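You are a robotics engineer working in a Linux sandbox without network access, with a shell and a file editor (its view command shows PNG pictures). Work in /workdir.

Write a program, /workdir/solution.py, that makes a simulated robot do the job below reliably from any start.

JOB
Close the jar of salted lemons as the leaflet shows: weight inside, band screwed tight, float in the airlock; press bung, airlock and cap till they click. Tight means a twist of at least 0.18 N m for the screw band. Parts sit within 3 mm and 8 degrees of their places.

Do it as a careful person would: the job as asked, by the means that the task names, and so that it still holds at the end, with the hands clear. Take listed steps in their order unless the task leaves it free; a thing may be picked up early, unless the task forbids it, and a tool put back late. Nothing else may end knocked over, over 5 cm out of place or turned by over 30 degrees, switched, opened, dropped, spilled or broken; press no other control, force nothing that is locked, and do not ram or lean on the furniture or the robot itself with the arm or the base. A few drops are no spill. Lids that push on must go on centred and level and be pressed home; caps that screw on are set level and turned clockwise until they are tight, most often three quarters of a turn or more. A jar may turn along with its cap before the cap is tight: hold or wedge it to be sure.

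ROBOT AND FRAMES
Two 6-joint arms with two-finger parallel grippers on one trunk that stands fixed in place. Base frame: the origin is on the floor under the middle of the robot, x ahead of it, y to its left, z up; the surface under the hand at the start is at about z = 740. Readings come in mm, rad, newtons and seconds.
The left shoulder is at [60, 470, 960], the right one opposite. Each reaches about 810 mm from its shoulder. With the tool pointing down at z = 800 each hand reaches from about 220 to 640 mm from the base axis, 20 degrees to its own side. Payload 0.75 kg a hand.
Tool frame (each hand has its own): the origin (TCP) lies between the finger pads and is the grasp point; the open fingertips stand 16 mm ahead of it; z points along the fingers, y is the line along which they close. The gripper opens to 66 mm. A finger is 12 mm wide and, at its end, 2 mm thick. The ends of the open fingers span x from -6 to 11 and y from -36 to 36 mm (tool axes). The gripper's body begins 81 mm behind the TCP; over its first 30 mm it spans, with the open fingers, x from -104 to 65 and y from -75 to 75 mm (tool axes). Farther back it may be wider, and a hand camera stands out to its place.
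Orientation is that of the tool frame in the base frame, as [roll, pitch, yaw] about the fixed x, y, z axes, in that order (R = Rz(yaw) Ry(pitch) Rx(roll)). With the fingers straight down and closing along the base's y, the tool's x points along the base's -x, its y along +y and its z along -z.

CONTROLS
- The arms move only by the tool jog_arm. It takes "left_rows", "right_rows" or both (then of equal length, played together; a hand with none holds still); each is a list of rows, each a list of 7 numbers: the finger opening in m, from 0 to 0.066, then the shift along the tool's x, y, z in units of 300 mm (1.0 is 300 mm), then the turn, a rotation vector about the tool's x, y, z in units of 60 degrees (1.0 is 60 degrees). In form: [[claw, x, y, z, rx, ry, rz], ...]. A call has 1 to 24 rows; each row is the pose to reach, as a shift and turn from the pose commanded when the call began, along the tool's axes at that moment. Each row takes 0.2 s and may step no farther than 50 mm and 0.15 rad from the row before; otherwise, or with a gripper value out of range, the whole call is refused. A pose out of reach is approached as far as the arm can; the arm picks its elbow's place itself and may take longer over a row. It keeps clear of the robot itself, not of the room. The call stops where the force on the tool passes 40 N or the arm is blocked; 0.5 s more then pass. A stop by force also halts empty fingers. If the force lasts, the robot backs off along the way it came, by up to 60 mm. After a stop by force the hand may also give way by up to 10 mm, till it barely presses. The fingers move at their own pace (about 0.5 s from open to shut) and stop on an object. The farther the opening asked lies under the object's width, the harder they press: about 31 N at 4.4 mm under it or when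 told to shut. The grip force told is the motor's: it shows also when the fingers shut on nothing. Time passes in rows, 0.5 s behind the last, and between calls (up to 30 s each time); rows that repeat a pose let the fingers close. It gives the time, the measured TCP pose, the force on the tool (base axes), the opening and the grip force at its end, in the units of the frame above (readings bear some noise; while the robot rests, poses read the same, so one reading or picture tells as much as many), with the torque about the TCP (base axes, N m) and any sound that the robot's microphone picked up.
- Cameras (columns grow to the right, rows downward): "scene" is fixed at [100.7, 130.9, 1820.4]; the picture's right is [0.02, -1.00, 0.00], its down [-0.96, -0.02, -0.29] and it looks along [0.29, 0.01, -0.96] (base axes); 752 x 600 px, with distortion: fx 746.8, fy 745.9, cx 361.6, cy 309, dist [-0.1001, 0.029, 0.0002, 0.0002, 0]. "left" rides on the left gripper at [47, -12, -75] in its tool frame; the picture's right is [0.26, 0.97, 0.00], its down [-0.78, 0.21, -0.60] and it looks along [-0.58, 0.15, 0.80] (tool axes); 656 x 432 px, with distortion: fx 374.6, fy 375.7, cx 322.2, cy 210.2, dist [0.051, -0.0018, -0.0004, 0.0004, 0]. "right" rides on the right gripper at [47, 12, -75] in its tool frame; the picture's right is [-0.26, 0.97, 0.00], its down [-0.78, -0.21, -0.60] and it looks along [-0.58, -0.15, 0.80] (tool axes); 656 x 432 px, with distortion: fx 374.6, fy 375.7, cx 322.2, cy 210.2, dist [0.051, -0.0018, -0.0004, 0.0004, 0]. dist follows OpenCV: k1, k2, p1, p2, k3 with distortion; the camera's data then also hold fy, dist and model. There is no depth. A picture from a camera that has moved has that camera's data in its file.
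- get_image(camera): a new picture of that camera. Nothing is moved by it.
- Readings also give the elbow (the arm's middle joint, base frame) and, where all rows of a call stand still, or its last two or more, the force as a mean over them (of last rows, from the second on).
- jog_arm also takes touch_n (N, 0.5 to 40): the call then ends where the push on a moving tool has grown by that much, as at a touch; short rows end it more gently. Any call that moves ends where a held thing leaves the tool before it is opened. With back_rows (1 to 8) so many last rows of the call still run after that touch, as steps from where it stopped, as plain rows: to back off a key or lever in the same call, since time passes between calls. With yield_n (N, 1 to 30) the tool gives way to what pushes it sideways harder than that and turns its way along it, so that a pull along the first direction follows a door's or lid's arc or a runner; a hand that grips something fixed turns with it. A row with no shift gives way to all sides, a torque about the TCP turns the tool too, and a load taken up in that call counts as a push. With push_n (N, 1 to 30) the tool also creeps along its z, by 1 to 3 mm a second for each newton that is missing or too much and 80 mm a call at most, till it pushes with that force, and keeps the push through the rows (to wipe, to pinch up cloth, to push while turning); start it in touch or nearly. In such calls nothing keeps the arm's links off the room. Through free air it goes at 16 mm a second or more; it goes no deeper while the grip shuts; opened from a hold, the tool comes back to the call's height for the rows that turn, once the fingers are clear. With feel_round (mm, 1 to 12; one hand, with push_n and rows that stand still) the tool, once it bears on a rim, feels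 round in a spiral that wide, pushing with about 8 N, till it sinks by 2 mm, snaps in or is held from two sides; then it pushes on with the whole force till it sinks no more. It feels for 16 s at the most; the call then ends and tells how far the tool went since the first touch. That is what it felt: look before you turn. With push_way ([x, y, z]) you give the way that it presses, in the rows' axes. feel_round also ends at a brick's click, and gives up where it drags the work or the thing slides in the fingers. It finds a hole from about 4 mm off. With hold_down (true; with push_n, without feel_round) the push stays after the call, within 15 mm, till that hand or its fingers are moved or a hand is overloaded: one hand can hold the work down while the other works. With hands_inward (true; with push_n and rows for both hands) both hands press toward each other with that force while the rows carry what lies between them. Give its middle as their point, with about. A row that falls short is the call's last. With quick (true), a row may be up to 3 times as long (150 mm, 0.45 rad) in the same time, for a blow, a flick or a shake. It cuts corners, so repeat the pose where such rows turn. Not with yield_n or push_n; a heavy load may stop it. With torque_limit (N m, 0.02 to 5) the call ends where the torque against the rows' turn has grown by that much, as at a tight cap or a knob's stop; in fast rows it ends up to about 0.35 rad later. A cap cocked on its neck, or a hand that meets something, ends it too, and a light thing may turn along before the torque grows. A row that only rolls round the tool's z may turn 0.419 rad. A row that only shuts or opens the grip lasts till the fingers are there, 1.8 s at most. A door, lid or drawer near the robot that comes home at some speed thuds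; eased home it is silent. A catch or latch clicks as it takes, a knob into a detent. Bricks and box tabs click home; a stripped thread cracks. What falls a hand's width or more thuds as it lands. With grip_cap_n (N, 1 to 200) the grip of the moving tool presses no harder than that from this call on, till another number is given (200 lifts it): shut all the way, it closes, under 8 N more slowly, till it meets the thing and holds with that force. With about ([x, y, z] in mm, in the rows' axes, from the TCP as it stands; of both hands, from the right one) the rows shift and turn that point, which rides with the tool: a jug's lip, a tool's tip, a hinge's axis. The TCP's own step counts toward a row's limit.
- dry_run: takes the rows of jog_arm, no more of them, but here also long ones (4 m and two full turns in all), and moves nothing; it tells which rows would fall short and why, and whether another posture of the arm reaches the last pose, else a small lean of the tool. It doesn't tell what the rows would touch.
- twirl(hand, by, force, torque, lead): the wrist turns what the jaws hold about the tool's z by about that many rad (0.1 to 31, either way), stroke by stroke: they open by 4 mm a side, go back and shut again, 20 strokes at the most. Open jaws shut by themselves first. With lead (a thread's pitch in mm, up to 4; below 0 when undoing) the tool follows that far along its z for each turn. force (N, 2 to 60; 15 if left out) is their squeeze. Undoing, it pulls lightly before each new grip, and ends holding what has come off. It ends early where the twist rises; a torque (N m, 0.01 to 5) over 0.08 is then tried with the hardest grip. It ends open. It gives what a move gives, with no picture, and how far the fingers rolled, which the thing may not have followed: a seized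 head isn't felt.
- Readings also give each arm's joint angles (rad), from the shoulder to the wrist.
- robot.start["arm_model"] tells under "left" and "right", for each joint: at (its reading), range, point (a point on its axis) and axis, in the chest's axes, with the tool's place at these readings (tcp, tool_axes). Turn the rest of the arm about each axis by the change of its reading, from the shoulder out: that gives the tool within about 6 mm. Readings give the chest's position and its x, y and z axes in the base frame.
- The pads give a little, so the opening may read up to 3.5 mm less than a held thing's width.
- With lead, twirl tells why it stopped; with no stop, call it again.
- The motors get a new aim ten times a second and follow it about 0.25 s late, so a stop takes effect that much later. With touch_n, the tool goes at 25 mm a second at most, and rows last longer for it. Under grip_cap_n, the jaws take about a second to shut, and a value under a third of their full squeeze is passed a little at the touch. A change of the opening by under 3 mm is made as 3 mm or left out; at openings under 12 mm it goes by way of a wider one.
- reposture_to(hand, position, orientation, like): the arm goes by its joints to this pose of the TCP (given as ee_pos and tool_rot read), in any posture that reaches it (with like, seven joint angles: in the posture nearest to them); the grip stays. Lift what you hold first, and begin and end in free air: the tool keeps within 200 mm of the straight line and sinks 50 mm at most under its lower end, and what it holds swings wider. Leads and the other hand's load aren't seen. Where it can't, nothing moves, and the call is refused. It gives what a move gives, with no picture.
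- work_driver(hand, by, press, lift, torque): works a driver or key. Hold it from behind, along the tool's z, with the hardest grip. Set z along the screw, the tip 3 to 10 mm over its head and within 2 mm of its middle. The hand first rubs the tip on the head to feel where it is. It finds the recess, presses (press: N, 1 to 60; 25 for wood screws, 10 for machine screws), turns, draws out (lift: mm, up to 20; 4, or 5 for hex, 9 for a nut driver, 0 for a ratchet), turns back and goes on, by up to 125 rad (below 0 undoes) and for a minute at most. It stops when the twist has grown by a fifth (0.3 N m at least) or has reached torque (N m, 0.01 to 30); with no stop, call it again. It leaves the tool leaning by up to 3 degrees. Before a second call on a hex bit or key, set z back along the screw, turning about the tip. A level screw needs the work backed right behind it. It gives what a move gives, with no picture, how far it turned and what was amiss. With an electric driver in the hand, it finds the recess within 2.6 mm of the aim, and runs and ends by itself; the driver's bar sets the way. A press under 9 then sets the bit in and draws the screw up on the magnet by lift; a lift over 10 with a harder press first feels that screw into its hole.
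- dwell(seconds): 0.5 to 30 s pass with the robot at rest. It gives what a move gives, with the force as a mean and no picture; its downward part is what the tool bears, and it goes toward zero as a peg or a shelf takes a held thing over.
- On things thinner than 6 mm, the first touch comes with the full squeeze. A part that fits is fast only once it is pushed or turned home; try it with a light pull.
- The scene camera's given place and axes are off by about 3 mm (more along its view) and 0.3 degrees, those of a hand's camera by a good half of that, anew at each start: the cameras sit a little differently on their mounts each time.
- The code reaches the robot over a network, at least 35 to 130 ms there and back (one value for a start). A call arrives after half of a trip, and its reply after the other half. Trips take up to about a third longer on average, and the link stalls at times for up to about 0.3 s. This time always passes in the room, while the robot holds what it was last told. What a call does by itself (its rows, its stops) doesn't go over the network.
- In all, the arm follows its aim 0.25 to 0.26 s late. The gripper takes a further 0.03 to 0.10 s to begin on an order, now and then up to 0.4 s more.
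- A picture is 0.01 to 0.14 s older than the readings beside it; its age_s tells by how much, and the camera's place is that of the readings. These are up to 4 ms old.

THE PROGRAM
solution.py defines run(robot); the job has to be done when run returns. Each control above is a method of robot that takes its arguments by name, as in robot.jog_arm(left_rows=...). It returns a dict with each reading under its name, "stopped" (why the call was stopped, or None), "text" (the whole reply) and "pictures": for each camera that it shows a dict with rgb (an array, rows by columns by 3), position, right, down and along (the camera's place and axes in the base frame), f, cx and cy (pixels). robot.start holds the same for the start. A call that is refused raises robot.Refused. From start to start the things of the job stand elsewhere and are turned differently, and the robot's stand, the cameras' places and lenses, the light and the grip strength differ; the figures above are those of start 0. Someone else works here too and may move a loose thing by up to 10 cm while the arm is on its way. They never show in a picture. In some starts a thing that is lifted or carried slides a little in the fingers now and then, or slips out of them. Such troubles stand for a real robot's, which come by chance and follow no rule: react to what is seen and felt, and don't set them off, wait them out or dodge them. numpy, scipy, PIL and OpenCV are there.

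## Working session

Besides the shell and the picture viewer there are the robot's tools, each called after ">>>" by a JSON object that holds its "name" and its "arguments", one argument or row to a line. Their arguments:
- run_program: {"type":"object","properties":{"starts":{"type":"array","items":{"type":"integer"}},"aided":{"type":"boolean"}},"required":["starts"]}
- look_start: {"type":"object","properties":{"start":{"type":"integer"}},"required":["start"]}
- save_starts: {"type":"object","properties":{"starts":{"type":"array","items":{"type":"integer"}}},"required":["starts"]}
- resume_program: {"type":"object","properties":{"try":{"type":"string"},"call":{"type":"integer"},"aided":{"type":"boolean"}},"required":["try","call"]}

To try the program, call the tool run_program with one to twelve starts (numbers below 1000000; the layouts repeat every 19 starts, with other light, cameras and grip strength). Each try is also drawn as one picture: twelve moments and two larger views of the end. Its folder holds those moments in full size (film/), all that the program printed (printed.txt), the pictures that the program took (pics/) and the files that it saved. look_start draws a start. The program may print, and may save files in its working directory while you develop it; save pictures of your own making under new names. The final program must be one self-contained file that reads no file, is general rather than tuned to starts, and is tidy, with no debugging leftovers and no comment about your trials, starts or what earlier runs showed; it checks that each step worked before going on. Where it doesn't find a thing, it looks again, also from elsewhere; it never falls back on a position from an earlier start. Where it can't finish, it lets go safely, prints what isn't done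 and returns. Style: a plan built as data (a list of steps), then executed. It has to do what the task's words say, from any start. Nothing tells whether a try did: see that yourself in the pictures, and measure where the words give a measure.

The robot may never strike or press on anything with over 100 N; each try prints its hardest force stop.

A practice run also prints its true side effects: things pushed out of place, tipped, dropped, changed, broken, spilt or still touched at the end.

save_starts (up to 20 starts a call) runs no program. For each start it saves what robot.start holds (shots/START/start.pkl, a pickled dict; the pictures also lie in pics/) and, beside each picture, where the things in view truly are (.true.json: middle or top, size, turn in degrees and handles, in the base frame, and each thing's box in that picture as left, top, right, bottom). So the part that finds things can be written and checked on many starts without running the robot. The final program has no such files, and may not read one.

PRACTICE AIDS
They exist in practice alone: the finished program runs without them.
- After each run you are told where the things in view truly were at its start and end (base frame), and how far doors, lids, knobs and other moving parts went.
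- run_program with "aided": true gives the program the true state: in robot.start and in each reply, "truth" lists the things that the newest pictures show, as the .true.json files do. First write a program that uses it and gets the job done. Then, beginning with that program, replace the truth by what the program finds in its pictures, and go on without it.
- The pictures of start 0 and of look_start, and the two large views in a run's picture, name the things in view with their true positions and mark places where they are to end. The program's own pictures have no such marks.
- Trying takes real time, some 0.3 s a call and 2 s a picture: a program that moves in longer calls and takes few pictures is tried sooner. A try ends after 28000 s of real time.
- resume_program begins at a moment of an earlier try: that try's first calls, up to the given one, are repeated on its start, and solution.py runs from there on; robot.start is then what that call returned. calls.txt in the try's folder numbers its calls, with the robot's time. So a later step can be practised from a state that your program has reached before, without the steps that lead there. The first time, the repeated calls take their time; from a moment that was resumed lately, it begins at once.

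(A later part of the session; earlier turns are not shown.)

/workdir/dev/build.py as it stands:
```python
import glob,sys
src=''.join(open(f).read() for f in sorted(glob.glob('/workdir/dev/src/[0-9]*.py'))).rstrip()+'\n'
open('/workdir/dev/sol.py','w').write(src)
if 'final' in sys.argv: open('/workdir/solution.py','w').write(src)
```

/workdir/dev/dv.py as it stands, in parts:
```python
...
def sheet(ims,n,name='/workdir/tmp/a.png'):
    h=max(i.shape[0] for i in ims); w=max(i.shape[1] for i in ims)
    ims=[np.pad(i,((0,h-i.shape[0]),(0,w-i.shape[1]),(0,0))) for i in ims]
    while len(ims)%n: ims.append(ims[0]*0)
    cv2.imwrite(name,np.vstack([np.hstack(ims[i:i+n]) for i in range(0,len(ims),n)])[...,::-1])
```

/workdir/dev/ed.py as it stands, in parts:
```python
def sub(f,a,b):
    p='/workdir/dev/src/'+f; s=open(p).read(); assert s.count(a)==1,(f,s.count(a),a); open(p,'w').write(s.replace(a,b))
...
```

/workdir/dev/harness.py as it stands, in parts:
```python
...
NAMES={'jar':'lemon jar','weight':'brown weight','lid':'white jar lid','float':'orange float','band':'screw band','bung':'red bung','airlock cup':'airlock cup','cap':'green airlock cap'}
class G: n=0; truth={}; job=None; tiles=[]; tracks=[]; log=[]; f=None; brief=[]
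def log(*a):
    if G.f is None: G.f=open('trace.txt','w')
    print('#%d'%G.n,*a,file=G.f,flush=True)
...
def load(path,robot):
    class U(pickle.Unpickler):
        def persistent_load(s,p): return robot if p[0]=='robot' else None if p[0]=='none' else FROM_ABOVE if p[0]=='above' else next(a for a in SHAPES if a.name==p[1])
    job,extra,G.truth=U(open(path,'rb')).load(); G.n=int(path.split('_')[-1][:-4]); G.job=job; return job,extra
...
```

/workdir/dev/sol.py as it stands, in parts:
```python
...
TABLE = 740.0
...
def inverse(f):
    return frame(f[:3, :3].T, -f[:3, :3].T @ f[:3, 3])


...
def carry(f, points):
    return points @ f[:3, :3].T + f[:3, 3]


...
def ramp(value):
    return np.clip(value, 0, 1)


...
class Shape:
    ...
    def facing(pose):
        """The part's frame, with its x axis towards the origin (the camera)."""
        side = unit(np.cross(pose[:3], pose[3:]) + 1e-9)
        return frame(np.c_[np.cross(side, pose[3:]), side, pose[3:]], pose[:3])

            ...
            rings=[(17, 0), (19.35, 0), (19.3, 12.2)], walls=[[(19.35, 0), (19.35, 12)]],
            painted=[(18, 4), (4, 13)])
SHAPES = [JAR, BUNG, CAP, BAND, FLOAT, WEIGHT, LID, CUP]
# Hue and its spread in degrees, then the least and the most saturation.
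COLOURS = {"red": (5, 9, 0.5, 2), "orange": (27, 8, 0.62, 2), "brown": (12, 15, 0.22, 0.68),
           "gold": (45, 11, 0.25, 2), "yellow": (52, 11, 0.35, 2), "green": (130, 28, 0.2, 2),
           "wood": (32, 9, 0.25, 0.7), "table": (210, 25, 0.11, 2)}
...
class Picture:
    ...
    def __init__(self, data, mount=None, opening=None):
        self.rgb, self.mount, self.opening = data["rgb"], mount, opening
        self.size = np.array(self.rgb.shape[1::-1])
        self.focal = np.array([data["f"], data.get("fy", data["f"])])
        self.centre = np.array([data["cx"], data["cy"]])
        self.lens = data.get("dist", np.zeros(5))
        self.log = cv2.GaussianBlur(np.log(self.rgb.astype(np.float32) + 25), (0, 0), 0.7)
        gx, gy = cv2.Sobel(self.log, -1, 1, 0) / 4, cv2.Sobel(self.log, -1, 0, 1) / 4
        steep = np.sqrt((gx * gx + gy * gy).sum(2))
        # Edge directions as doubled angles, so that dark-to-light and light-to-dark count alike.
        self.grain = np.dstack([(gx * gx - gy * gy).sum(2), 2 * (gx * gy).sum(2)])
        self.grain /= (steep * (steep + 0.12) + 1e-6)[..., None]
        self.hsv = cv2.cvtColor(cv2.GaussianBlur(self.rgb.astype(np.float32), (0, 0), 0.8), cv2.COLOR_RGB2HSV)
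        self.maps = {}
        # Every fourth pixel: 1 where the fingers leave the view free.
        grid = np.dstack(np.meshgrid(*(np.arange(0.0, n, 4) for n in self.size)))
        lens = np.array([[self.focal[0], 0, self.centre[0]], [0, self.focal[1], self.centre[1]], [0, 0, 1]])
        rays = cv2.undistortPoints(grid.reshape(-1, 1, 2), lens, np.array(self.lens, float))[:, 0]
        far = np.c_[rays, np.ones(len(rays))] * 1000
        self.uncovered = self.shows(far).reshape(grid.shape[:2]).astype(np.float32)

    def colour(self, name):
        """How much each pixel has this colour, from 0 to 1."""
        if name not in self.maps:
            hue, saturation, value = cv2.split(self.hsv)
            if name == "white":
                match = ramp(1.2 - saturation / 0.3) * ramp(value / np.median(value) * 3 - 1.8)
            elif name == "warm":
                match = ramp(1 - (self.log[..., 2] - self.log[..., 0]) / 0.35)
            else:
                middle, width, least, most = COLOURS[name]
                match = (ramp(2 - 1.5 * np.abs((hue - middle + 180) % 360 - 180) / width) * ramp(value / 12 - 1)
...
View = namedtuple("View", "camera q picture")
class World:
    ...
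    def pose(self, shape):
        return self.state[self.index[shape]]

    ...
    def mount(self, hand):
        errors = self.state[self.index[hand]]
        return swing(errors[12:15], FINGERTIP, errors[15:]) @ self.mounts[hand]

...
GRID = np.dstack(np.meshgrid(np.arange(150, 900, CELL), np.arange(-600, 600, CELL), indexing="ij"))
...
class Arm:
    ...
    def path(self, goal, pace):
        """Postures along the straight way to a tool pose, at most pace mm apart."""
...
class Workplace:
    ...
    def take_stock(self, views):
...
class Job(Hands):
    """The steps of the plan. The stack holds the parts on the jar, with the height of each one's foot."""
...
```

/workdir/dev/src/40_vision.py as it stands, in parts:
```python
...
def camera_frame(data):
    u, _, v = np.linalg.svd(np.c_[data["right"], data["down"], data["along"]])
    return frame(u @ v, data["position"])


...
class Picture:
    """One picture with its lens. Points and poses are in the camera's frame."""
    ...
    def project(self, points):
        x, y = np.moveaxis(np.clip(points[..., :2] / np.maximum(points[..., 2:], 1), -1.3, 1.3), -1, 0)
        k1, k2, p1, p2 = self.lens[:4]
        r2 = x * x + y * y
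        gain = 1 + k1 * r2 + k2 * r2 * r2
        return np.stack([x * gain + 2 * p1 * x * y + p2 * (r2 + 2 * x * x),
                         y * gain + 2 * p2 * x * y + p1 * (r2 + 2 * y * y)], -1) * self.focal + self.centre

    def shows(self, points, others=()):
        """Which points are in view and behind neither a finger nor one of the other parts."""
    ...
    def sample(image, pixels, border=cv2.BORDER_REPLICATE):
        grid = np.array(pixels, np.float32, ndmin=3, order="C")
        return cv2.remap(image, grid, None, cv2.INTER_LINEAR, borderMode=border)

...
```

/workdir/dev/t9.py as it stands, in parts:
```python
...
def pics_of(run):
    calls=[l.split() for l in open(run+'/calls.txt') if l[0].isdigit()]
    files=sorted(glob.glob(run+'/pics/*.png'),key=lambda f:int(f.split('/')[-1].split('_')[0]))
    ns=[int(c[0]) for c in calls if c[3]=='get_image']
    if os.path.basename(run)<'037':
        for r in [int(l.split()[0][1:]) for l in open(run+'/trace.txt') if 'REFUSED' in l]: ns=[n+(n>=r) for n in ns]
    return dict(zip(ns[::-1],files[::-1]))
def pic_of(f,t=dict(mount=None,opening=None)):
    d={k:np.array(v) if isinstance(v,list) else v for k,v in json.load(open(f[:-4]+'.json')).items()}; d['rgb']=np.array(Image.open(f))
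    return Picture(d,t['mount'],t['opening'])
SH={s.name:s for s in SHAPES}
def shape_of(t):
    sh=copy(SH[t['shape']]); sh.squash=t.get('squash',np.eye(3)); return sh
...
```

View /workdir/tmp/v.png

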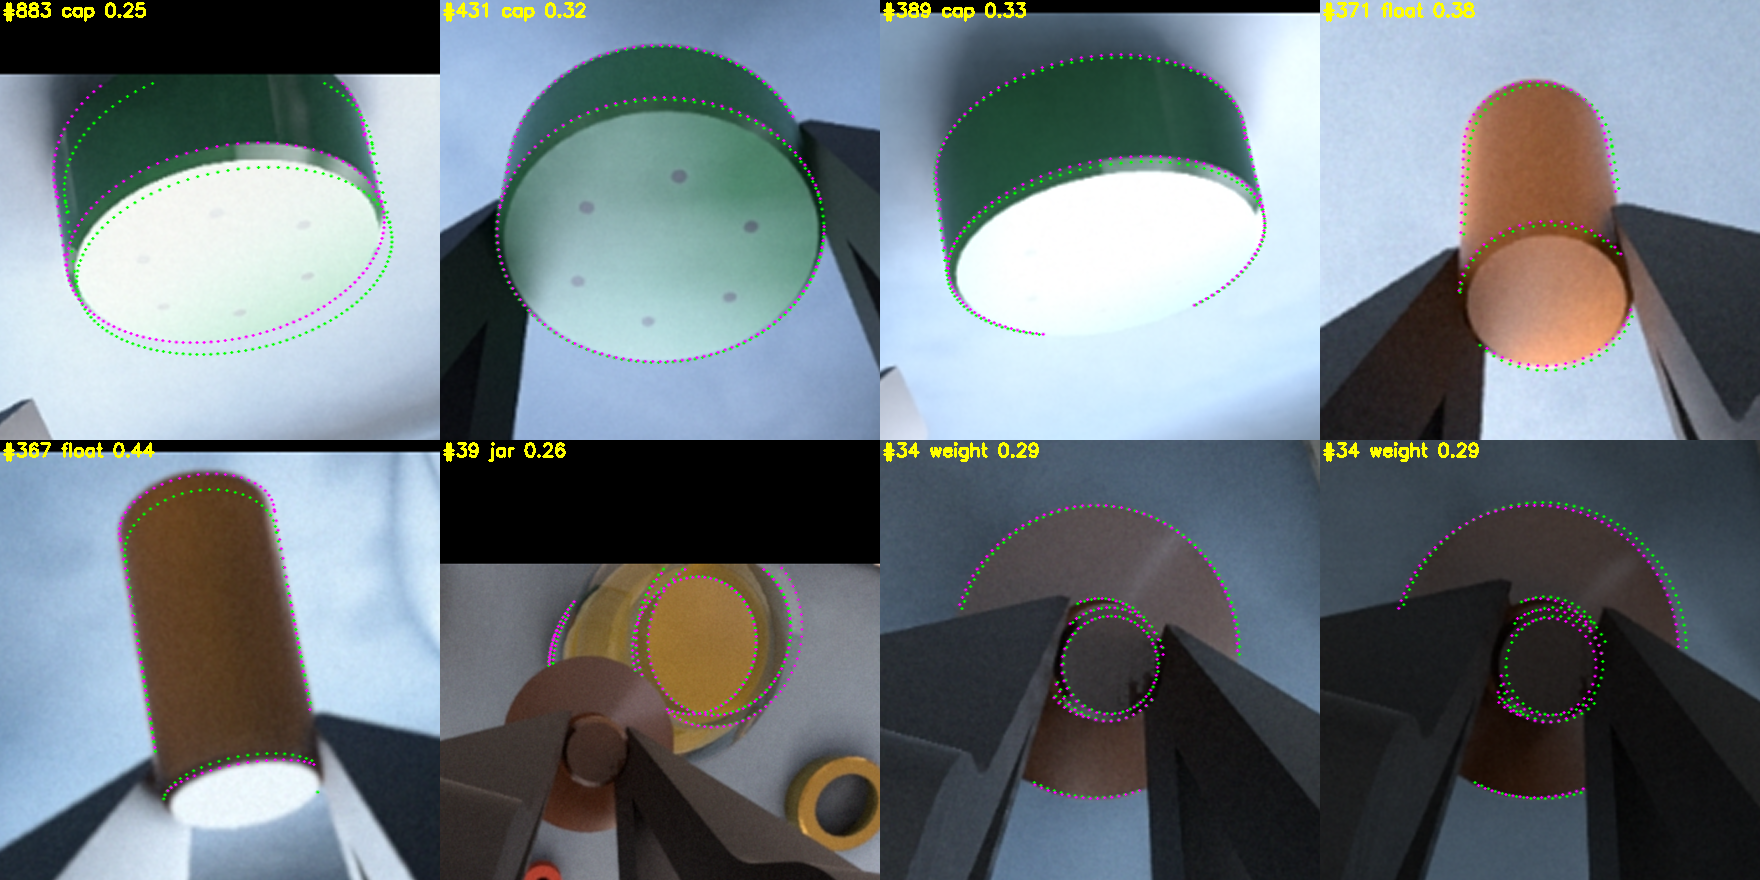

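```bash
cd /workdir/dev; ls ../runs/079_start1150/pics | grep png | sort -n | head -18 | tr '\n' ' '; python - <<'E'
from t9 import *
fs=sorted(glob.glob('/workdir/runs/079_start1150/pics/*.png'),key=lambda f:int(f.split('/')[-1].split('_')[0]))[3:18]
sheet([cv2.resize(np.array(Image.open(f)),(330,220),interpolation=cv2.INTER_AREA) for f in fs],5,'/workdir/tmp/v.png')
E
```

```text
000_left.png 000_right.png 000_scene.png 003_scene.png 005_left.png 007_left.png 009_left.png 012_left.png 015_right.png 017_right.png 020_right.png 022_right.png 029_left.png 032_left.png 039_left.png 045_left.png 047_left.png 052_left.png 
```

View /workdir/tmp/v.png

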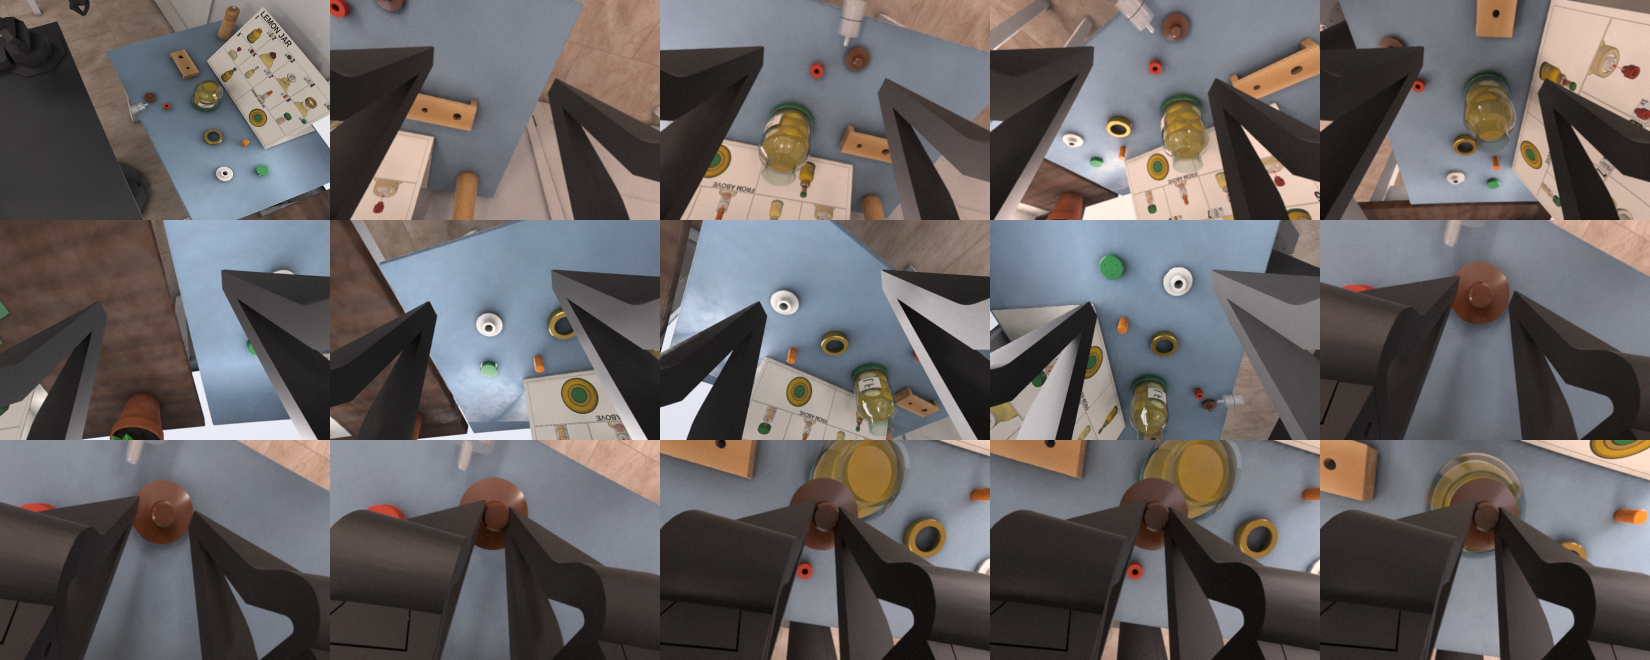

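```bash
cd /workdir/dev; cat > t25.py <<'E'
from t9 import *
out=[]
for run in sorted(glob.glob('/workdir/runs/0[67-8]*')):
    if os.path.basename(run)<'068' or not os.path.exists(run+'/tracks.pkl'): continue
    try: P=pics_of(run); T=pickle.load(open(run+'/tracks.pkl','rb'))
    except Exception as e: print(run,e); continue
    seen=set(); 
    for t in T:
        if not t['r'] or t['shape'] in ('airlock cup',) or t['n'] not in P: continue
        sh=shape_of(t); pose=t['r'][0]
        key=(t['shape'],t['n'])
        if key in seen or sum(k[0]==t['shape'] for k in seen)>=2: continue
        seen.add(key)
        f=P[t['n']]; pic=pic_of(f,t); rgb=pic.rgb.astype(np.float32)
        paint=carry(sh.facing(pose),sh.paint); paint=paint[pic.shows(paint,[(SH[a],b) for a,b in t['others']])]
        if len(paint)<20: continue
        px=np.round(pic.project(paint)).astype(int)
        b=cv2.GaussianBlur(rgb,(0,0),0.8)[px[:,1],px[:,0]]
        fm=cv2.erode(1-pic.uncovered,np.ones((5,5)))>0.5; fm[:2]=fm[-2:]=0; fm[:,:2]=fm[:,-2:]=0
        fing=rgb[::4,::4][fm]
        ring=None
        if sum(k[0]==t['shape'] for k in seen)==1 and t['shape']!='jar':
            a=np.linspace(0,2*np.pi,32,endpoint=False); r=pose[:3]+np.c_[np.cos(a),np.sin(a),0*a]*(sh.size+3); r=r[pic.shows(r)]
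            q=np.round(pic.project(r)).astype(int); ring=cv2.GaussianBlur(rgb,(0,0),0.8)[q[:,1],q[:,0]]
        out.append((os.path.basename(run),t['n'],t['shape'],b,np.median(fing/(fing.mean(1,keepdims=True)+1e-3),0),f.split('_')[-1][:-4],ring))
pickle.dump(out,open('/workdir/tmp/paint.pkl','wb')); print(len(out))
E
time python t25.py; cat > t26.py <<'E'
from t9 import *
O=pickle.load(open('/workdir/tmp/paint.pkl','rb'))
def tint(h,c):
    hue,s,v=h.T; m,w,lo,hi=c
    return (ramp(2-1.5*np.abs((hue-m+180)%360-180)/w)*ramp(v/12-1)*ramp((s-lo)*10+.5)*ramp((hi-s)*10+.5)).mean()
np.set_printoptions(precision=2)
print('finger chroma pct',np.percentile([o[4] for o in O],[0,2,50,98,100],axis=0))
hsv=lambda b:cv2.cvtColor(b[None].astype(np.float32),cv2.COLOR_RGB2HSV)[0]
for name in ('float','bung','cap','weight','band','jar','lid','table'):
  for k in (0,0.5,1):
    R=[o for o in O if o[2]==name] if name!='table' else [o for o in O if o[6] is not None and len(o[6])>8]
    X=[hsv((o[3] if name!='table' else o[6])/o[4]**k) for o in R]
    c=COLOURS.get(SH[name].colour if name!='table' else 'table')
    t=np.array([tint(x,c) for x in X]) if c else np.zeros(3)
    m=c[0] if c else 0
    H=np.array([np.median(np.c_[(x[:,0]-m+180)%360-180+m,x[:,1:]],0) for x in X])
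    print('%-6s'%name,k,'tint',np.percentile(t,[0,2,5,25]),'hue',np.percentile(H[:,0],[0,2,50,98,100]).round(),'sat',np.percentile(H[:,1],[0,2,10,50,98,100]))
E
python t26.py
```

```text
1172
finger chroma pct [[0.79 0.97 0.91]
 [0.88 0.97 0.95]
 [0.97 1.   1.04]
 [1.06 1.02 1.13]
 [1.12 1.03 1.2 ]]
float  0 tint [0.19 0.25 0.5  0.69] hue [23. 23. 27. 29. 34.] sat [0.54 0.57 0.64 0.71 0.79 0.81]
float  0.5 tint [0.22 0.39 0.48 0.75] hue [23. 24. 26. 29. 34.] sat [0.55 0.6  0.65 0.73 0.79 0.81]
float  1 tint [0.24 0.47 0.51 0.76] hue [24. 24. 26. 29. 33.] sat [0.56 0.62 0.65 0.74 0.79 0.81]
bung   0 tint [0.95 0.99 0.99 1.  ] hue [4. 5. 8. 9. 9.] sat [0.56 0.61 0.65 0.7  0.74 0.75]
bung   0.5 tint [0.99 0.99 0.99 1.  ] hue [6. 7. 8. 9. 9.] sat [0.58 0.64 0.67 0.71 0.74 0.74]
bung   1 tint [0.99 0.99 0.99 1.  ] hue [7. 7. 8. 9. 9.] sat [0.6  0.66 0.69 0.71 0.75 0.77]
cap    0 tint [0.08 0.11 0.16 0.9 ] hue [ 72. 114. 138. 178. 218.] sat [0.   0.04 0.17 0.44 0.54 0.56]
cap    0.5 tint [0.1  0.14 0.17 0.92] hue [ 22.  35. 133. 138. 139.] sat [0.03 0.04 0.17 0.43 0.52 0.53]
cap    1 tint [0.12 0.15 0.18 0.92] hue [ 23.  35. 127. 135. 136.] sat [0.04 0.08 0.17 0.4  0.51 0.51]
weight 0 tint [0.28 0.43 0.52 0.78] hue [ 1.  7. 17. 21. 22.] sat [0.14 0.21 0.27 0.38 0.54 0.59]
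weight 0.5 tint [0.53 0.58 0.7  0.81] hue [ 9. 15. 18. 20. 21.] sat [0.22 0.26 0.29 0.4  0.54 0.55]
weight 1 tint [0.56 0.65 0.7  0.83] hue [15. 18. 19. 20. 20.] sat [0.26 0.28 0.31 0.41 0.54 0.54]
band   0 tint [0.56 0.68 0.76 1.  ] hue [37. 38. 43. 49. 54.] sat [0.45 0.51 0.54 0.58 0.67 0.68]
band   0.5 tint [0.67 0.73 0.79 1.  ] hue [40. 40. 42. 45. 46.] sat [0.5  0.53 0.57 0.6  0.65 0.67]
band   1 tint [0.73 0.76 0.81 1.  ] hue [39. 39. 42. 45. 45.] sat [0.52 0.55 0.58 0.62 0.66 0.68]
jar    0 tint [0.09 0.65 0.69 0.78] hue [37. 42. 47. 58. 60.] sat [0.41 0.45 0.51 0.59 0.67 0.68]
jar    0.5 tint [0.54 0.75 0.77 0.82] hue [41. 43. 47. 53. 58.] sat [0.46 0.48 0.51 0.6  0.66 0.67]
jar    1 tint [0.66 0.71 0.75 0.82] hue [42. 43. 46. 51. 56.] sat [0.47 0.5  0.53 0.61 0.67 0.69]
lid    0 tint [0. 0. 0. 0.] hue [-175. -169.   35.  168.  173.] sat [0.   0.   0.01 0.03 0.11 0.14]
lid    0.5 tint [0. 0. 0. 0.] hue [ 30.  31.  40. 122. 140.] sat [0.01 0.02 0.03 0.05 0.09 0.1 ]
lid    1 tint [0. 0. 0. 0.] hue [29. 30. 37. 55. 67.] sat [0.02 0.03 0.05 0.1  0.14 0.15]
table  0 tint [0.15 0.49 0.7  1.  ] hue [ 57. 202. 210. 216. 376.] sat [0.01 0.13 0.19 0.26 0.35 0.42]
table  0.5 tint [0.04 0.55 0.68 0.99] hue [ 50. 204. 209. 213. 383.] sat [0.03 0.13 0.19 0.23 0.29 0.3 ]
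table  1 tint [0.   0.26 0.49 0.91] hue [ 37. 198. 207. 212. 386.] sat [0.03 0.07 0.15 0.2  0.27 0.29]
real	0m59.753s
user	0m56.658s
sys	0m1.724s
```

```bash
cd /workdir/dev; cp -r src old/src_v9; cp sol.py old/sol_v9.py; cat > /tmp/e.py <<'E'
from ed import *
sub('40_vision','''        self.hsv = cv2.cvtColor(cv2.GaussianBlur(self.rgb.astype(np.float32), (0, 0), 0.8), cv2.COLOR_RGB2HSV)
        self.maps = {}
''','')
sub('40_vision','''        self.uncovered = self.shows(far).reshape(grid.shape[:2]).astype(np.float32)
''','''        self.uncovered = self.shows(far).reshape(grid.shape[:2]).astype(np.float32)
        balanced = (self.rgb / self.cast()).astype(np.float32)
        self.hsv = cv2.cvtColor(cv2.GaussianBlur(balanced, (0, 0), 0.8), cv2.COLOR_RGB2HSV)
        self.maps = {}

    def cast(self):
        """The camera's colour cast, as far as the grey fingers tell it. They also mirror the blue table a little."""
        fingers = self.rgb[::4, ::4][cv2.dilate(self.uncovered, np.ones((5, 5))) == 0] + 0.1
        if len(fingers) < 100:
            return 1.0
        return (np.median(fingers / fingers.mean(1, keepdims=True), 0) / [0.97, 1.0, 1.04]) ** 0.75
''')
sub('30_parts','"orange": (27, 8, 0.62, 2)','"orange": (27, 9, 0.53, 2)')
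sub('30_parts','"yellow": (52, 11, 0.35, 2), "green": (130, 28, 0.2, 2)','"yellow": (50, 12, 0.35, 2), "green": (134, 30, 0.18, 2)')
sub('30_parts','painted=[(18, 4), (4, 13)])','painted=[(18, 2), (9, 12)])')
E
cat ed.py; PYTHONPATH=. python /tmp/e.py; cd ..; python dev/build.py; cat dev/src/60_room.py
```

```text
def sub(f,a,b):
    p='/workdir/dev/src/'+f; s=open(p).read(); assert s.count(a)==1,(f,s.count(a),a); open(p,'w').write(s.replace(a,b))
def between(f,a,b,new):
    p='/workdir/dev/src/'+f; s=open(p).read(); i=s.index(a); k=s.index(b,i); open(p,'w').write(s[:i]+new+s[k:])
# ---------------------------------------------------------------- what is in the way

# The levels at which the outline has the colour, the turns tried (degrees), the least distance from
# the robot, the margin to add, and how far the front leans back over the whole height.
Furnishing = namedtuple("Furnishing", "colour levels length width height turns nearest margin slant")
FURNISHINGS = [Furnishing("warm", (0,), 420, 193, 267, range(-30, 31, 2), 480, 2, 130),  # leaflet
               Furnishing("wood", (28,), 124, 56, 28, range(-90, 90, 3), 250, 1, 0),  # drainer
               Furnishing("wood", (12, 60, 120), 48, 48, 182, (0,), 450, 10, 0)]  # salt mill
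CELL = 3.0
GRID = np.dstack(np.meshgrid(np.arange(150, 900, CELL), np.arange(-600, 600, CELL), indexing="ij"))


def level_map(world, views, colour, height, blocks=()):
    """The mean of a colour on a level plane, over the views in which no block hides the cell."""
    cells = np.dstack([GRID, np.full(GRID.shape[:2], TABLE + height)])
    total = count = 0
    for view in views:
        picture, camera = view.picture, world.camera(view)[0]
        points = carry(inverse(camera), cells)
        pixels = picture.project(points)
        shown = picture.sample(picture.uncovered, pixels / 4, cv2.BORDER_CONSTANT) * (points[..., 2] > 20)
        for planes in blocks:
            shown *= passes(camera[:3, 3], cells - camera[:3, 3], planes)
        total, count = total + shown * picture.sample(picture.colour(colour), pixels), count + shown
    return (total / np.maximum(count, 1.5)).astype(np.float32)


def block(place, width, length, height, margin=0.0, slant=0.0):
    """A block that stands on the table, as a convex solid."""
    normals = unit(np.array([(-1, 0, slant / height), (1, 0, 0), (0, 1, 0), (0, -1, 0), UP])) @ place[:3, :3].T
    points = np.array([(-width, 0, 0), (width, 0, 0), (0, length, 0), (0, -length, 0), (0, 0, 2 * height)]) / 2
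    return np.c_[normals, (normals * carry(place, points)).sum(1) + margin]


def find_block(world, views, thing, blocks):
    """The block that a furnishing takes up, or None if it doesn't show."""
    tint = np.min([level_map(world, views, thing.colour, level, blocks) for level in thing.levels], axis=0)
    span = int(np.hypot(thing.length, thing.width) / 2 / CELL) + 6
    around = np.dstack(np.mgrid[-span:span + 1, -span:span + 1]) * CELL
    most, place = 0.3, None
    for angle in np.radians(thing.turns):
        outside = (np.abs(around @ turn_z(angle)[:2, :2]) - [thing.width / 2, thing.length / 2]).max(2)
        rim = -outside * np.exp(-(outside / 7) ** 2)
        kernel = sum(sign * part / part.sum() for sign, part in ((1, ramp(rim)), (-1, ramp(-rim)), (0.3, outside < 0)))
        score = cv2.filter2D(tint, -1, kernel, borderType=cv2.BORDER_REPLICATE) * (GRID[..., 0] > thing.nearest)
        if score.max() > most:
            most, place = score.max(), frame(turn_z(angle), [*GRID.reshape(-1, 2)[score.argmax()], TABLE])
    if place is None:
        return None
    return block(place, thing.width, thing.length, thing.height, thing.margin, thing.slant)


class Room:
    """The table top and the furnishings on and beside it."""

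    def __init__(self):
        self.blocks = [block(frame(origin=[0, 0, TABLE]), 360, 1400, 95)]  # the robot's own plate
        self.inland = np.zeros(GRID.shape[:2])  # distance from the table's edge

    def map_out(self, world, views):
        table = level_map(world, views, "table", 0)
        on_top = cv2.morphologyEx((table > 0.3).astype(np.uint8), cv2.MORPH_CLOSE, np.ones((33, 33), np.uint8))
        self.inland = cv2.distanceTransform(np.pad(on_top, 1), cv2.DIST_L2, 3)[1:-1, 1:-1] * CELL
        middle = (np.abs(GRID[:, 0, 0] - 420) < 80)
        off_top = (np.median(on_top[middle], axis=0) < 0.5) & (GRID[0, :, 1] < -200)
        edge = GRID[0, off_top, 1].max(initial=-600)
        for thing in FURNISHINGS:
            planes = find_block(world, views, thing, self.blocks)
            if planes is not None:
                self.blocks.append(planes)
        self.blocks.append(block(frame(origin=[650, edge - 250, TABLE]), 400, 400, 255))  # the plant's table

    def distance(self, points, parts):
        """Distance of each point from the furnishings and from the parts, given as (shape, pose)."""
        distances = [(points @ planes[:, :3].T - planes[:, 3]).max(-1) for planes in self.blocks]
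        for shape, pose in parts:
            along = (points - pose[:3]) @ pose[3:]
            off_axis = np.linalg.norm(points - pose[:3] - along[..., None] * pose[3:], axis=-1)
            for radius, low, high in shape.bulk:
                gaps = np.array([off_axis - radius, np.abs(along + (shape.height - low - high) / 2) - (high - low) / 2])
                distances.append(np.linalg.norm(np.maximum(gaps, 0), axis=0) + np.minimum(gaps.max(0), 0))
        return np.min([np.full(len(points), 1000.0), *distances], axis=0)

Traceback (most recent call last):
  File "/tmp/e.py", line 2, in <module>
    sub('40_vision','''        self.hsv = cv2.cvtColor(cv2.GaussianBlur(self.rgb.astype(np.float32), (0, 0), 0.8), cv2.COLOR_RGB2HSV)
    ~~~^^^^^^^^^^^^^^^^^^^^^^^^^^^^^^^^^^^^^^^^^^^^^^^^^^^^^^^^^^^^^^^^^^^^^^^^^^^^^^^^^^^^^^^^^^^^^^^^^^^^^^^^^^^^^^^^^^^^^^^^^^^^^^
  File "/workdir/dev/ed.py", line 2, in sub
    p='/workdir/dev/src/'+f; s=open(p).read(); assert s.count(a)==1,(f,s.count(a),a); open(p,'w').write(s.replace(a,b))
                               ~~~~^^^
FileNotFoundError: [Errno 2] No such file or directory: '/workdir/dev/src/40_vision'
```

```bash
cd /workdir/dev; sed -i "s/'40_vision'/'40_vision.py'/; s/'30_parts'/'30_parts.py'/" /tmp/e.py; PYTHONPATH=. python /tmp/e.py; cd ..; python dev/build.py; cd dev; cat dv.py | head -30; cat > t27.py <<'E'
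"""t27.py module runs... : replays the survey"""
import sys,importlib.util
from t9 import *
import harness
spec=importlib.util.spec_from_file_location('m',sys.argv[1]); M=importlib.util.module_from_spec(spec); spec.loader.exec_module(M)
res={}
for run in sorted(sum([glob.glob('/workdir/runs/%s_*'%a) for a in sys.argv[3:]],[])):
    if not os.path.exists(run+'/log.pkl'): continue
    P=pics_of(run); L=pickle.load(open(run+'/log.pkl','rb'))
    n0=min(int(f.split('_')[-1][:-4]) for f in glob.glob(run+'/state_*.pkl'))
    job0,_=harness.load(run+'/state_%d.pkl'%n0,None); truth=dict(harness.G.truth); harness.G.job=None
    st=pickle.load(open('/workdir/shots/0/start.pkl','rb'))
    job=M.Job(type('R',(),dict(start=st))); W=job.world; W.scene,W.mounts=job0.world.scene,job0.world.mounts
    V=[]
    for n in sorted(P):
        if n>n0: break
        f=P[n]; cam=f.split('_')[-1][:-4]
        d={k:np.array(v) if isinstance(v,list) else v for k,v in json.load(open(f[:-4]+'.json')).items()}; d['rgb']=np.array(Image.open(f))
        if cam=='scene': V.append(M.View(cam,None,M.Picture(d)))
        else:
            e=[l for l in L if l['hand']==cam and l['n']<=n][-1]; V.append(M.View(cam,e['q'],M.Picture(d,W.mount(cam),e['w'])))
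    job.take_stock(V)
    err={sh.name:(np.linalg.norm((W.pose(sh)[:3]-truth[harness.NAMES[sh.name]]['centre'])[:2]) if sh in W.placed else 999) for sh in M.SHAPES if harness.NAMES[sh.name] in truth}
    res[os.path.basename(run)]=(err,job.room.blocks,job.room.inland)
pickle.dump(res,open(sys.argv[2],'wb'))
E
(OMP_NUM_THREADS=1 OPENBLAS_NUM_THREADS=1 python t27.py old/sol_v9.py ../tmp/s_old.pkl 077 078 079 080 081 & OMP_NUM_THREADS=1 OPENBLAS_NUM_THREADS=1 python t27.py sol.py ../tmp/s_new.pkl 077 078 079 080 081; wait) 2>&1 | tail; rm -f trace.txt
```

```text
import sys; sys.path.insert(0,'/workdir/dev')
import os; os.environ['OMP_NUM_THREADS']='1'; os.environ['OPENBLAS_NUM_THREADS']='1'
from sol import *; from data import survey; import time, pickle
cv2.setNumThreads(1); np.set_printoptions(precision=2,suppress=True,linewidth=200)
NAMES={JAR:'lemon jar',WEIGHT:'brown weight',LID:'white jar lid',FLOAT:'orange float',BAND:'screw band',BUNG:'red bung',CUP:'airlock cup',CAP:'green airlock cap'}
def draw(pic,items,scale=1,im=None,col=(255,0,255)):
    im=cv2.resize(pic.rgb,None,fx=scale,fy=scale,interpolation=cv2.INTER_CUBIC) if im is None else im
    for sh,pose,*lab in items:
        px=pic.outline(sh,pose)[1]
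        for u in px: cv2.circle(im,tuple(np.round(((u+.5)*scale-.5)*16).astype(int)),12,col,-1,cv2.LINE_AA,4)
        if lab and len(px): cv2.putText(im,lab[0],tuple((px.max(0)*scale).astype(int)),0,.45,(255,255,0),1,cv2.LINE_AA)
    return im
def sheet(ims,n,name='/workdir/tmp/a.png'):
    h=max(i.shape[0] for i in ims); w=max(i.shape[1] for i in ims)
    ims=[np.pad(i,((0,h-i.shape[0]),(0,w-i.shape[1]),(0,0))) for i in ims]
    while len(ims)%n: ims.append(ims[0]*0)
    cv2.imwrite(name,np.vstack([np.hstack(ims[i:i+n]) for i in range(0,len(ims),n)])[...,::-1])
Still running in the background as job /tmp/bash_jobs.1000/7a873ca12501 (pid 14993).
```

```bash
cd /workdir/dev; cat > t28.py <<'E'
import pickle,numpy as np
A,B=[pickle.load(open('/workdir/tmp/s_%s.pkl'%k,'rb')) for k in ('old','new')]
np.set_printoptions(precision=1,suppress=True)
for nm,R in (('old',A),('new',B)):
    e=np.array([v for r in R.values() for v in r[0].values()]); print(nm,len(R),np.percentile(e,[50,90,99]),[(k[-4:],n,round(v)) for k,r in R.items() for n,v in r[0].items() if v>5])
for k in A:
    a,b=A[k][1],B[k][1]
    if len(a)!=len(b): print(k,len(a),len(b)); continue
    d=[np.abs(x-y)[:,3].max() for x,y in zip(a,b)]
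    di=np.abs(np.minimum(A[k][2],60)-np.minimum(B[k][2],60))
    if max(d)>12 or (di>20).mean()>0.01: print(k,np.array(d),(di>20).mean())
print('blocks',np.bincount([len(r[1]) for r in B.values()]))
E
python t28.py
```

```text
old 58 [2.6 5.4 9.6] [('1121', 'jar', 8), ('1121', 'bung', 7), ('1121', 'cap', 9), ('1121', 'band', 10), ('1121', 'float', 11), ('1121', 'weight', 7), ('1121', 'lid', 11), ('1121', 'airlock cup', 999), ('1131', 'jar', 6), ('1131', 'cap', 7), ('1131', 'band', 6), ('1131', 'float', 7), ('1131', 'lid', 6), ('1132', 'jar', 5), ('1132', 'band', 5), ('1132', 'lid', 6), ('1140', 'cap', 5), ('1140', 'band', 6), ('1140', 'float', 7), ('1140', 'lid', 7), ('1144', 'bung', 7), ('1144', 'airlock cup', 8), ('1150', 'jar', 5), ('1150', 'cap', 6), ('1150', 'float', 7), ('1159', 'cap', 5), ('1159', 'band', 6), ('1159', 'float', 6), ('1159', 'lid', 6), ('1163', 'jar', 6), ('1163', 'bung', 9), ('1163', 'cap', 5), ('1163', 'float', 6), ('1163', 'airlock cup', 999), ('1169', 'jar', 6), ('1169', 'cap', 6), ('1169', 'float', 7), ('1171', 'lid', 5), ('1176', 'jar', 6), ('1176', 'bung', 5), ('1176', 'cap', 7), ('1176', 'band', 6), ('1176', 'float', 6), ('1176', 'weight', 6), ('1176', 'lid', 7), ('1176', 'airlock cup', 5), ('1178', 'jar', 6), ('1178', 'bung', 6), ('1178', 'cap', 7), ('1178', 'band', 8), ('1178', 'float', 9), ('1178', 'weight', 5), ('1178', 'lid', 9), ('1182', 'bung', 5), ('1182', 'airlock cup', 6)]
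new 58 [2.7 5.4 9.7] [('1121', 'jar', 8), ('1121', 'bung', 7), ('1121', 'cap', 9), ('1121', 'band', 10), ('1121', 'float', 11), ('1121', 'weight', 7), ('1121', 'lid', 11), ('1121', 'airlock cup', 999), ('1131', 'jar', 6), ('1131', 'cap', 7), ('1131', 'band', 5), ('1131', 'float', 7), ('1131', 'lid', 6), ('1132', 'band', 5), ('1132', 'lid', 6), ('1140', 'cap', 5), ('1140', 'band', 6), ('1140', 'float', 7), ('1140', 'lid', 7), ('1144', 'bung', 7), ('1144', 'airlock cup', 8), ('1150', 'jar', 5), ('1150', 'cap', 6), ('1150', 'float', 6), ('1159', 'band', 6), ('1159', 'float', 6), ('1159', 'lid', 6), ('1163', 'jar', 6), ('1163', 'bung', 9), ('1163', 'cap', 5), ('1163', 'float', 6), ('1163', 'airlock cup', 999), ('1169', 'jar', 5), ('1169', 'cap', 6), ('1169', 'float', 7), ('1171', 'lid', 5), ('1176', 'jar', 6), ('1176', 'bung', 5), ('1176', 'cap', 7), ('1176', 'band', 6), ('1176', 'float', 6), ('1176', 'weight', 6), ('1176', 'lid', 7), ('1176', 'airlock cup', 5), ('1178', 'jar', 6), ('1178', 'bung', 6), ('1178', 'cap', 7), ('1178', 'band', 8), ('1178', 'float', 9), ('1178', 'weight', 5), ('1178', 'lid', 9), ('1182', 'bung', 6), ('1182', 'airlock cup', 6)]
077_start1121 [0. 0. 0. 0. 0.] 0.01753
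077_start1126 [ 0.   0.  28.3  0.   3. ] 0.03362
077_start1132 [0. 0. 0. 0.] 0.02524
077_start1133 [0. 0. 0. 3. 3.] 0.04509
077_start1135 [0. 0. 0. 0. 0.] 0.07606
078_start1138 [ 0.   0.  28.2  0.   3. ] 0.0
078_start1139 [0. 0. 0. 0. 0.] 0.01834
078_start1140 [0. 0. 0. 0. 9.] 0.10511
078_start1141 [0. 0. 0. 0. 0.] 0.01531
078_start1142 [0. 3. 0. 0. 3.] 0.12667
078_start1144 [0. 0. 0. 0. 3.] 0.0285
078_start1147 [0.  0.  2.6 9.  3. ] 0.31115
078_start1148 [ 0.   0.  25.4  0.   0. ] 0.01162
078_start1149 [0. 0. 0. 0. 0.] 0.03471
079_start1150 [  0. 606.   3.   3.   3.] 0.02787
079_start1151 [0. 0. 0. 0. 3.] 0.05036
079_start1153 [ 0.  0. 23.  0.  0.] 0.05649
079_start1156 [ 0.  0.  0.  0. 12.] 0.0188
079_start1159 [0. 0. 0. 0. 0.] 0.01453
079_start1161 [ 0.   0.  27.8  3. ] 0.08019
080_start1164 [0. 0. 0. 3. 3.] 0.11361
080_start1165 [0. 0. 0. 0. 0.] 0.02144
080_start1166 [ 0.  0.  0. 24.  0.] 0.00938
080_start1167 [0. 0. 0. 0. 0.] 0.03589
080_start1169 [0. 0. 0. 3. 0.] 0.01012
080_start1171 [0. 0. 0. 3. 0.] 0.0321
080_start1173 [0. 0. 0. 3. 3.] 0.07944
081_start1175 [0. 0. 0. 0. 0.] 0.01245
081_start1176 [0. 0. 0. 0.] 0.01321
081_start1180 [ 0.   0.  27.9  3.   3. ] 0.0
081_start1183 [0. 0. 0. 0. 0.] 0.03028
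blocks [ 0  0  0  0  5 53]
```

```bash
cd /workdir/dev; cat > t29.py <<'E'
from dv import *
A,B=[pickle.load(open('/workdir/tmp/s_%s.pkl'%k,'rb')) for k in ('old','new')]
ims=[]
for R in (A,B):
  for s in sys.argv[1:]:
    k=next(k for k in R if k.endswith(s)); _,bl,inl=R[k]
    im=np.dstack([np.clip(inl*3,0,160)]*3).astype(np.uint8)
    P=np.dstack([GRID,np.full(GRID.shape[:2],TABLE+5)])
    for b in bl[1:]: 
        m=((P@b[:,:3].T-b[:,3]).max(-1)<0); im[m,0]=255
    im=np.ascontiguousarray(im[::-1,::-1]); cv2.putText(im,s,(2,16),0,.6,(255,255,0),2); ims.append(im)
sheet(ims,len(sys.argv)-1,'/workdir/tmp/v.png')
E
python t29.py 1147 1142 1164 1150
```

```text
(no output)
```

View /workdir/tmp/v.png

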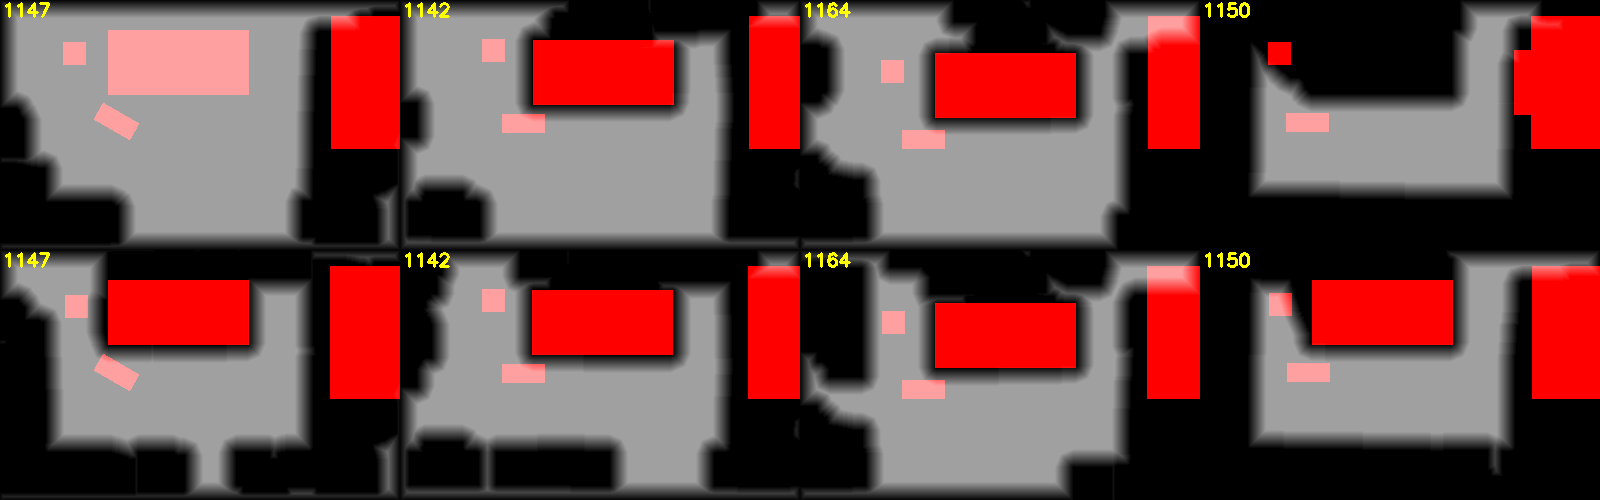

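```bash
cd /workdir/dev; cat > t30.py <<'E'
from t9 import *
rows=[]; ims=[]
for run in sorted(glob.glob('/workdir/runs/0[7-8]*')):
    f=glob.glob(run+'/pics/00[1-9]_scene.png')
    if not f: continue
    d={k:np.array(v) if isinstance(v,list) else v for k,v in json.load(open(f[0][:-4]+'.json')).items()}; d['rgb']=np.array(Image.open(f[0])); pic=Picture(d)
    def at(xs,ys,z):
        px=pic.project(carry(inverse(camera_frame(d)),np.array(list(product(xs,ys,[z])),float))); c=pic.sample(pic.rgb,px)[0]+0.1
        return c,px
    c,px=at(range(0,150,10),range(-200,201,10),TABLE+95); t,pt=at(range(350,520,10),range(-150,301,10),TABLE)
    ch=lambda c:np.median(c/c.mean(1,keepdims=True),0)
    rows.append(np.r_[ch(c),ch(t),np.median(c)])
    if len(ims)<8 and len(rows)%9==0:
        im=pic.rgb.copy()
        for p in np.r_[px,pt]: cv2.circle(im,tuple(p.astype(int)),1,(255,0,255),-1)
        ims.append(cv2.resize(im,(376,300),interpolation=cv2.INTER_AREA))
R=np.array(rows); np.set_printoptions(precision=3)
print(len(R)); print(np.percentile(R,[0,5,50,95,100],axis=0)); print('table/plate',np.percentile(R[:,3:6]/R[:,:3],[0,5,50,95,100],axis=0))
sheet(ims,4,'/workdir/tmp/v.png')
E
python t30.py
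```

```text
86
[[ 0.897  0.966  0.959  0.774  0.979  0.956 37.1  ]
 [ 0.908  0.973  0.976  0.802  0.987  1.031 42.1  ]
 [ 0.974  0.988  1.037  0.848  1.005  1.139 53.6  ]
 [ 1.033  1.007  1.105  0.979  1.021  1.195 70.6  ]
 [ 1.06   1.023  1.129  1.041  1.039  1.24  80.1  ]]
table/plate [[0.844 1.    0.971]
 [0.852 1.006 0.993]
 [0.872 1.015 1.101]
 [1.003 1.022 1.133]
 [1.013 1.025 1.149]]
```

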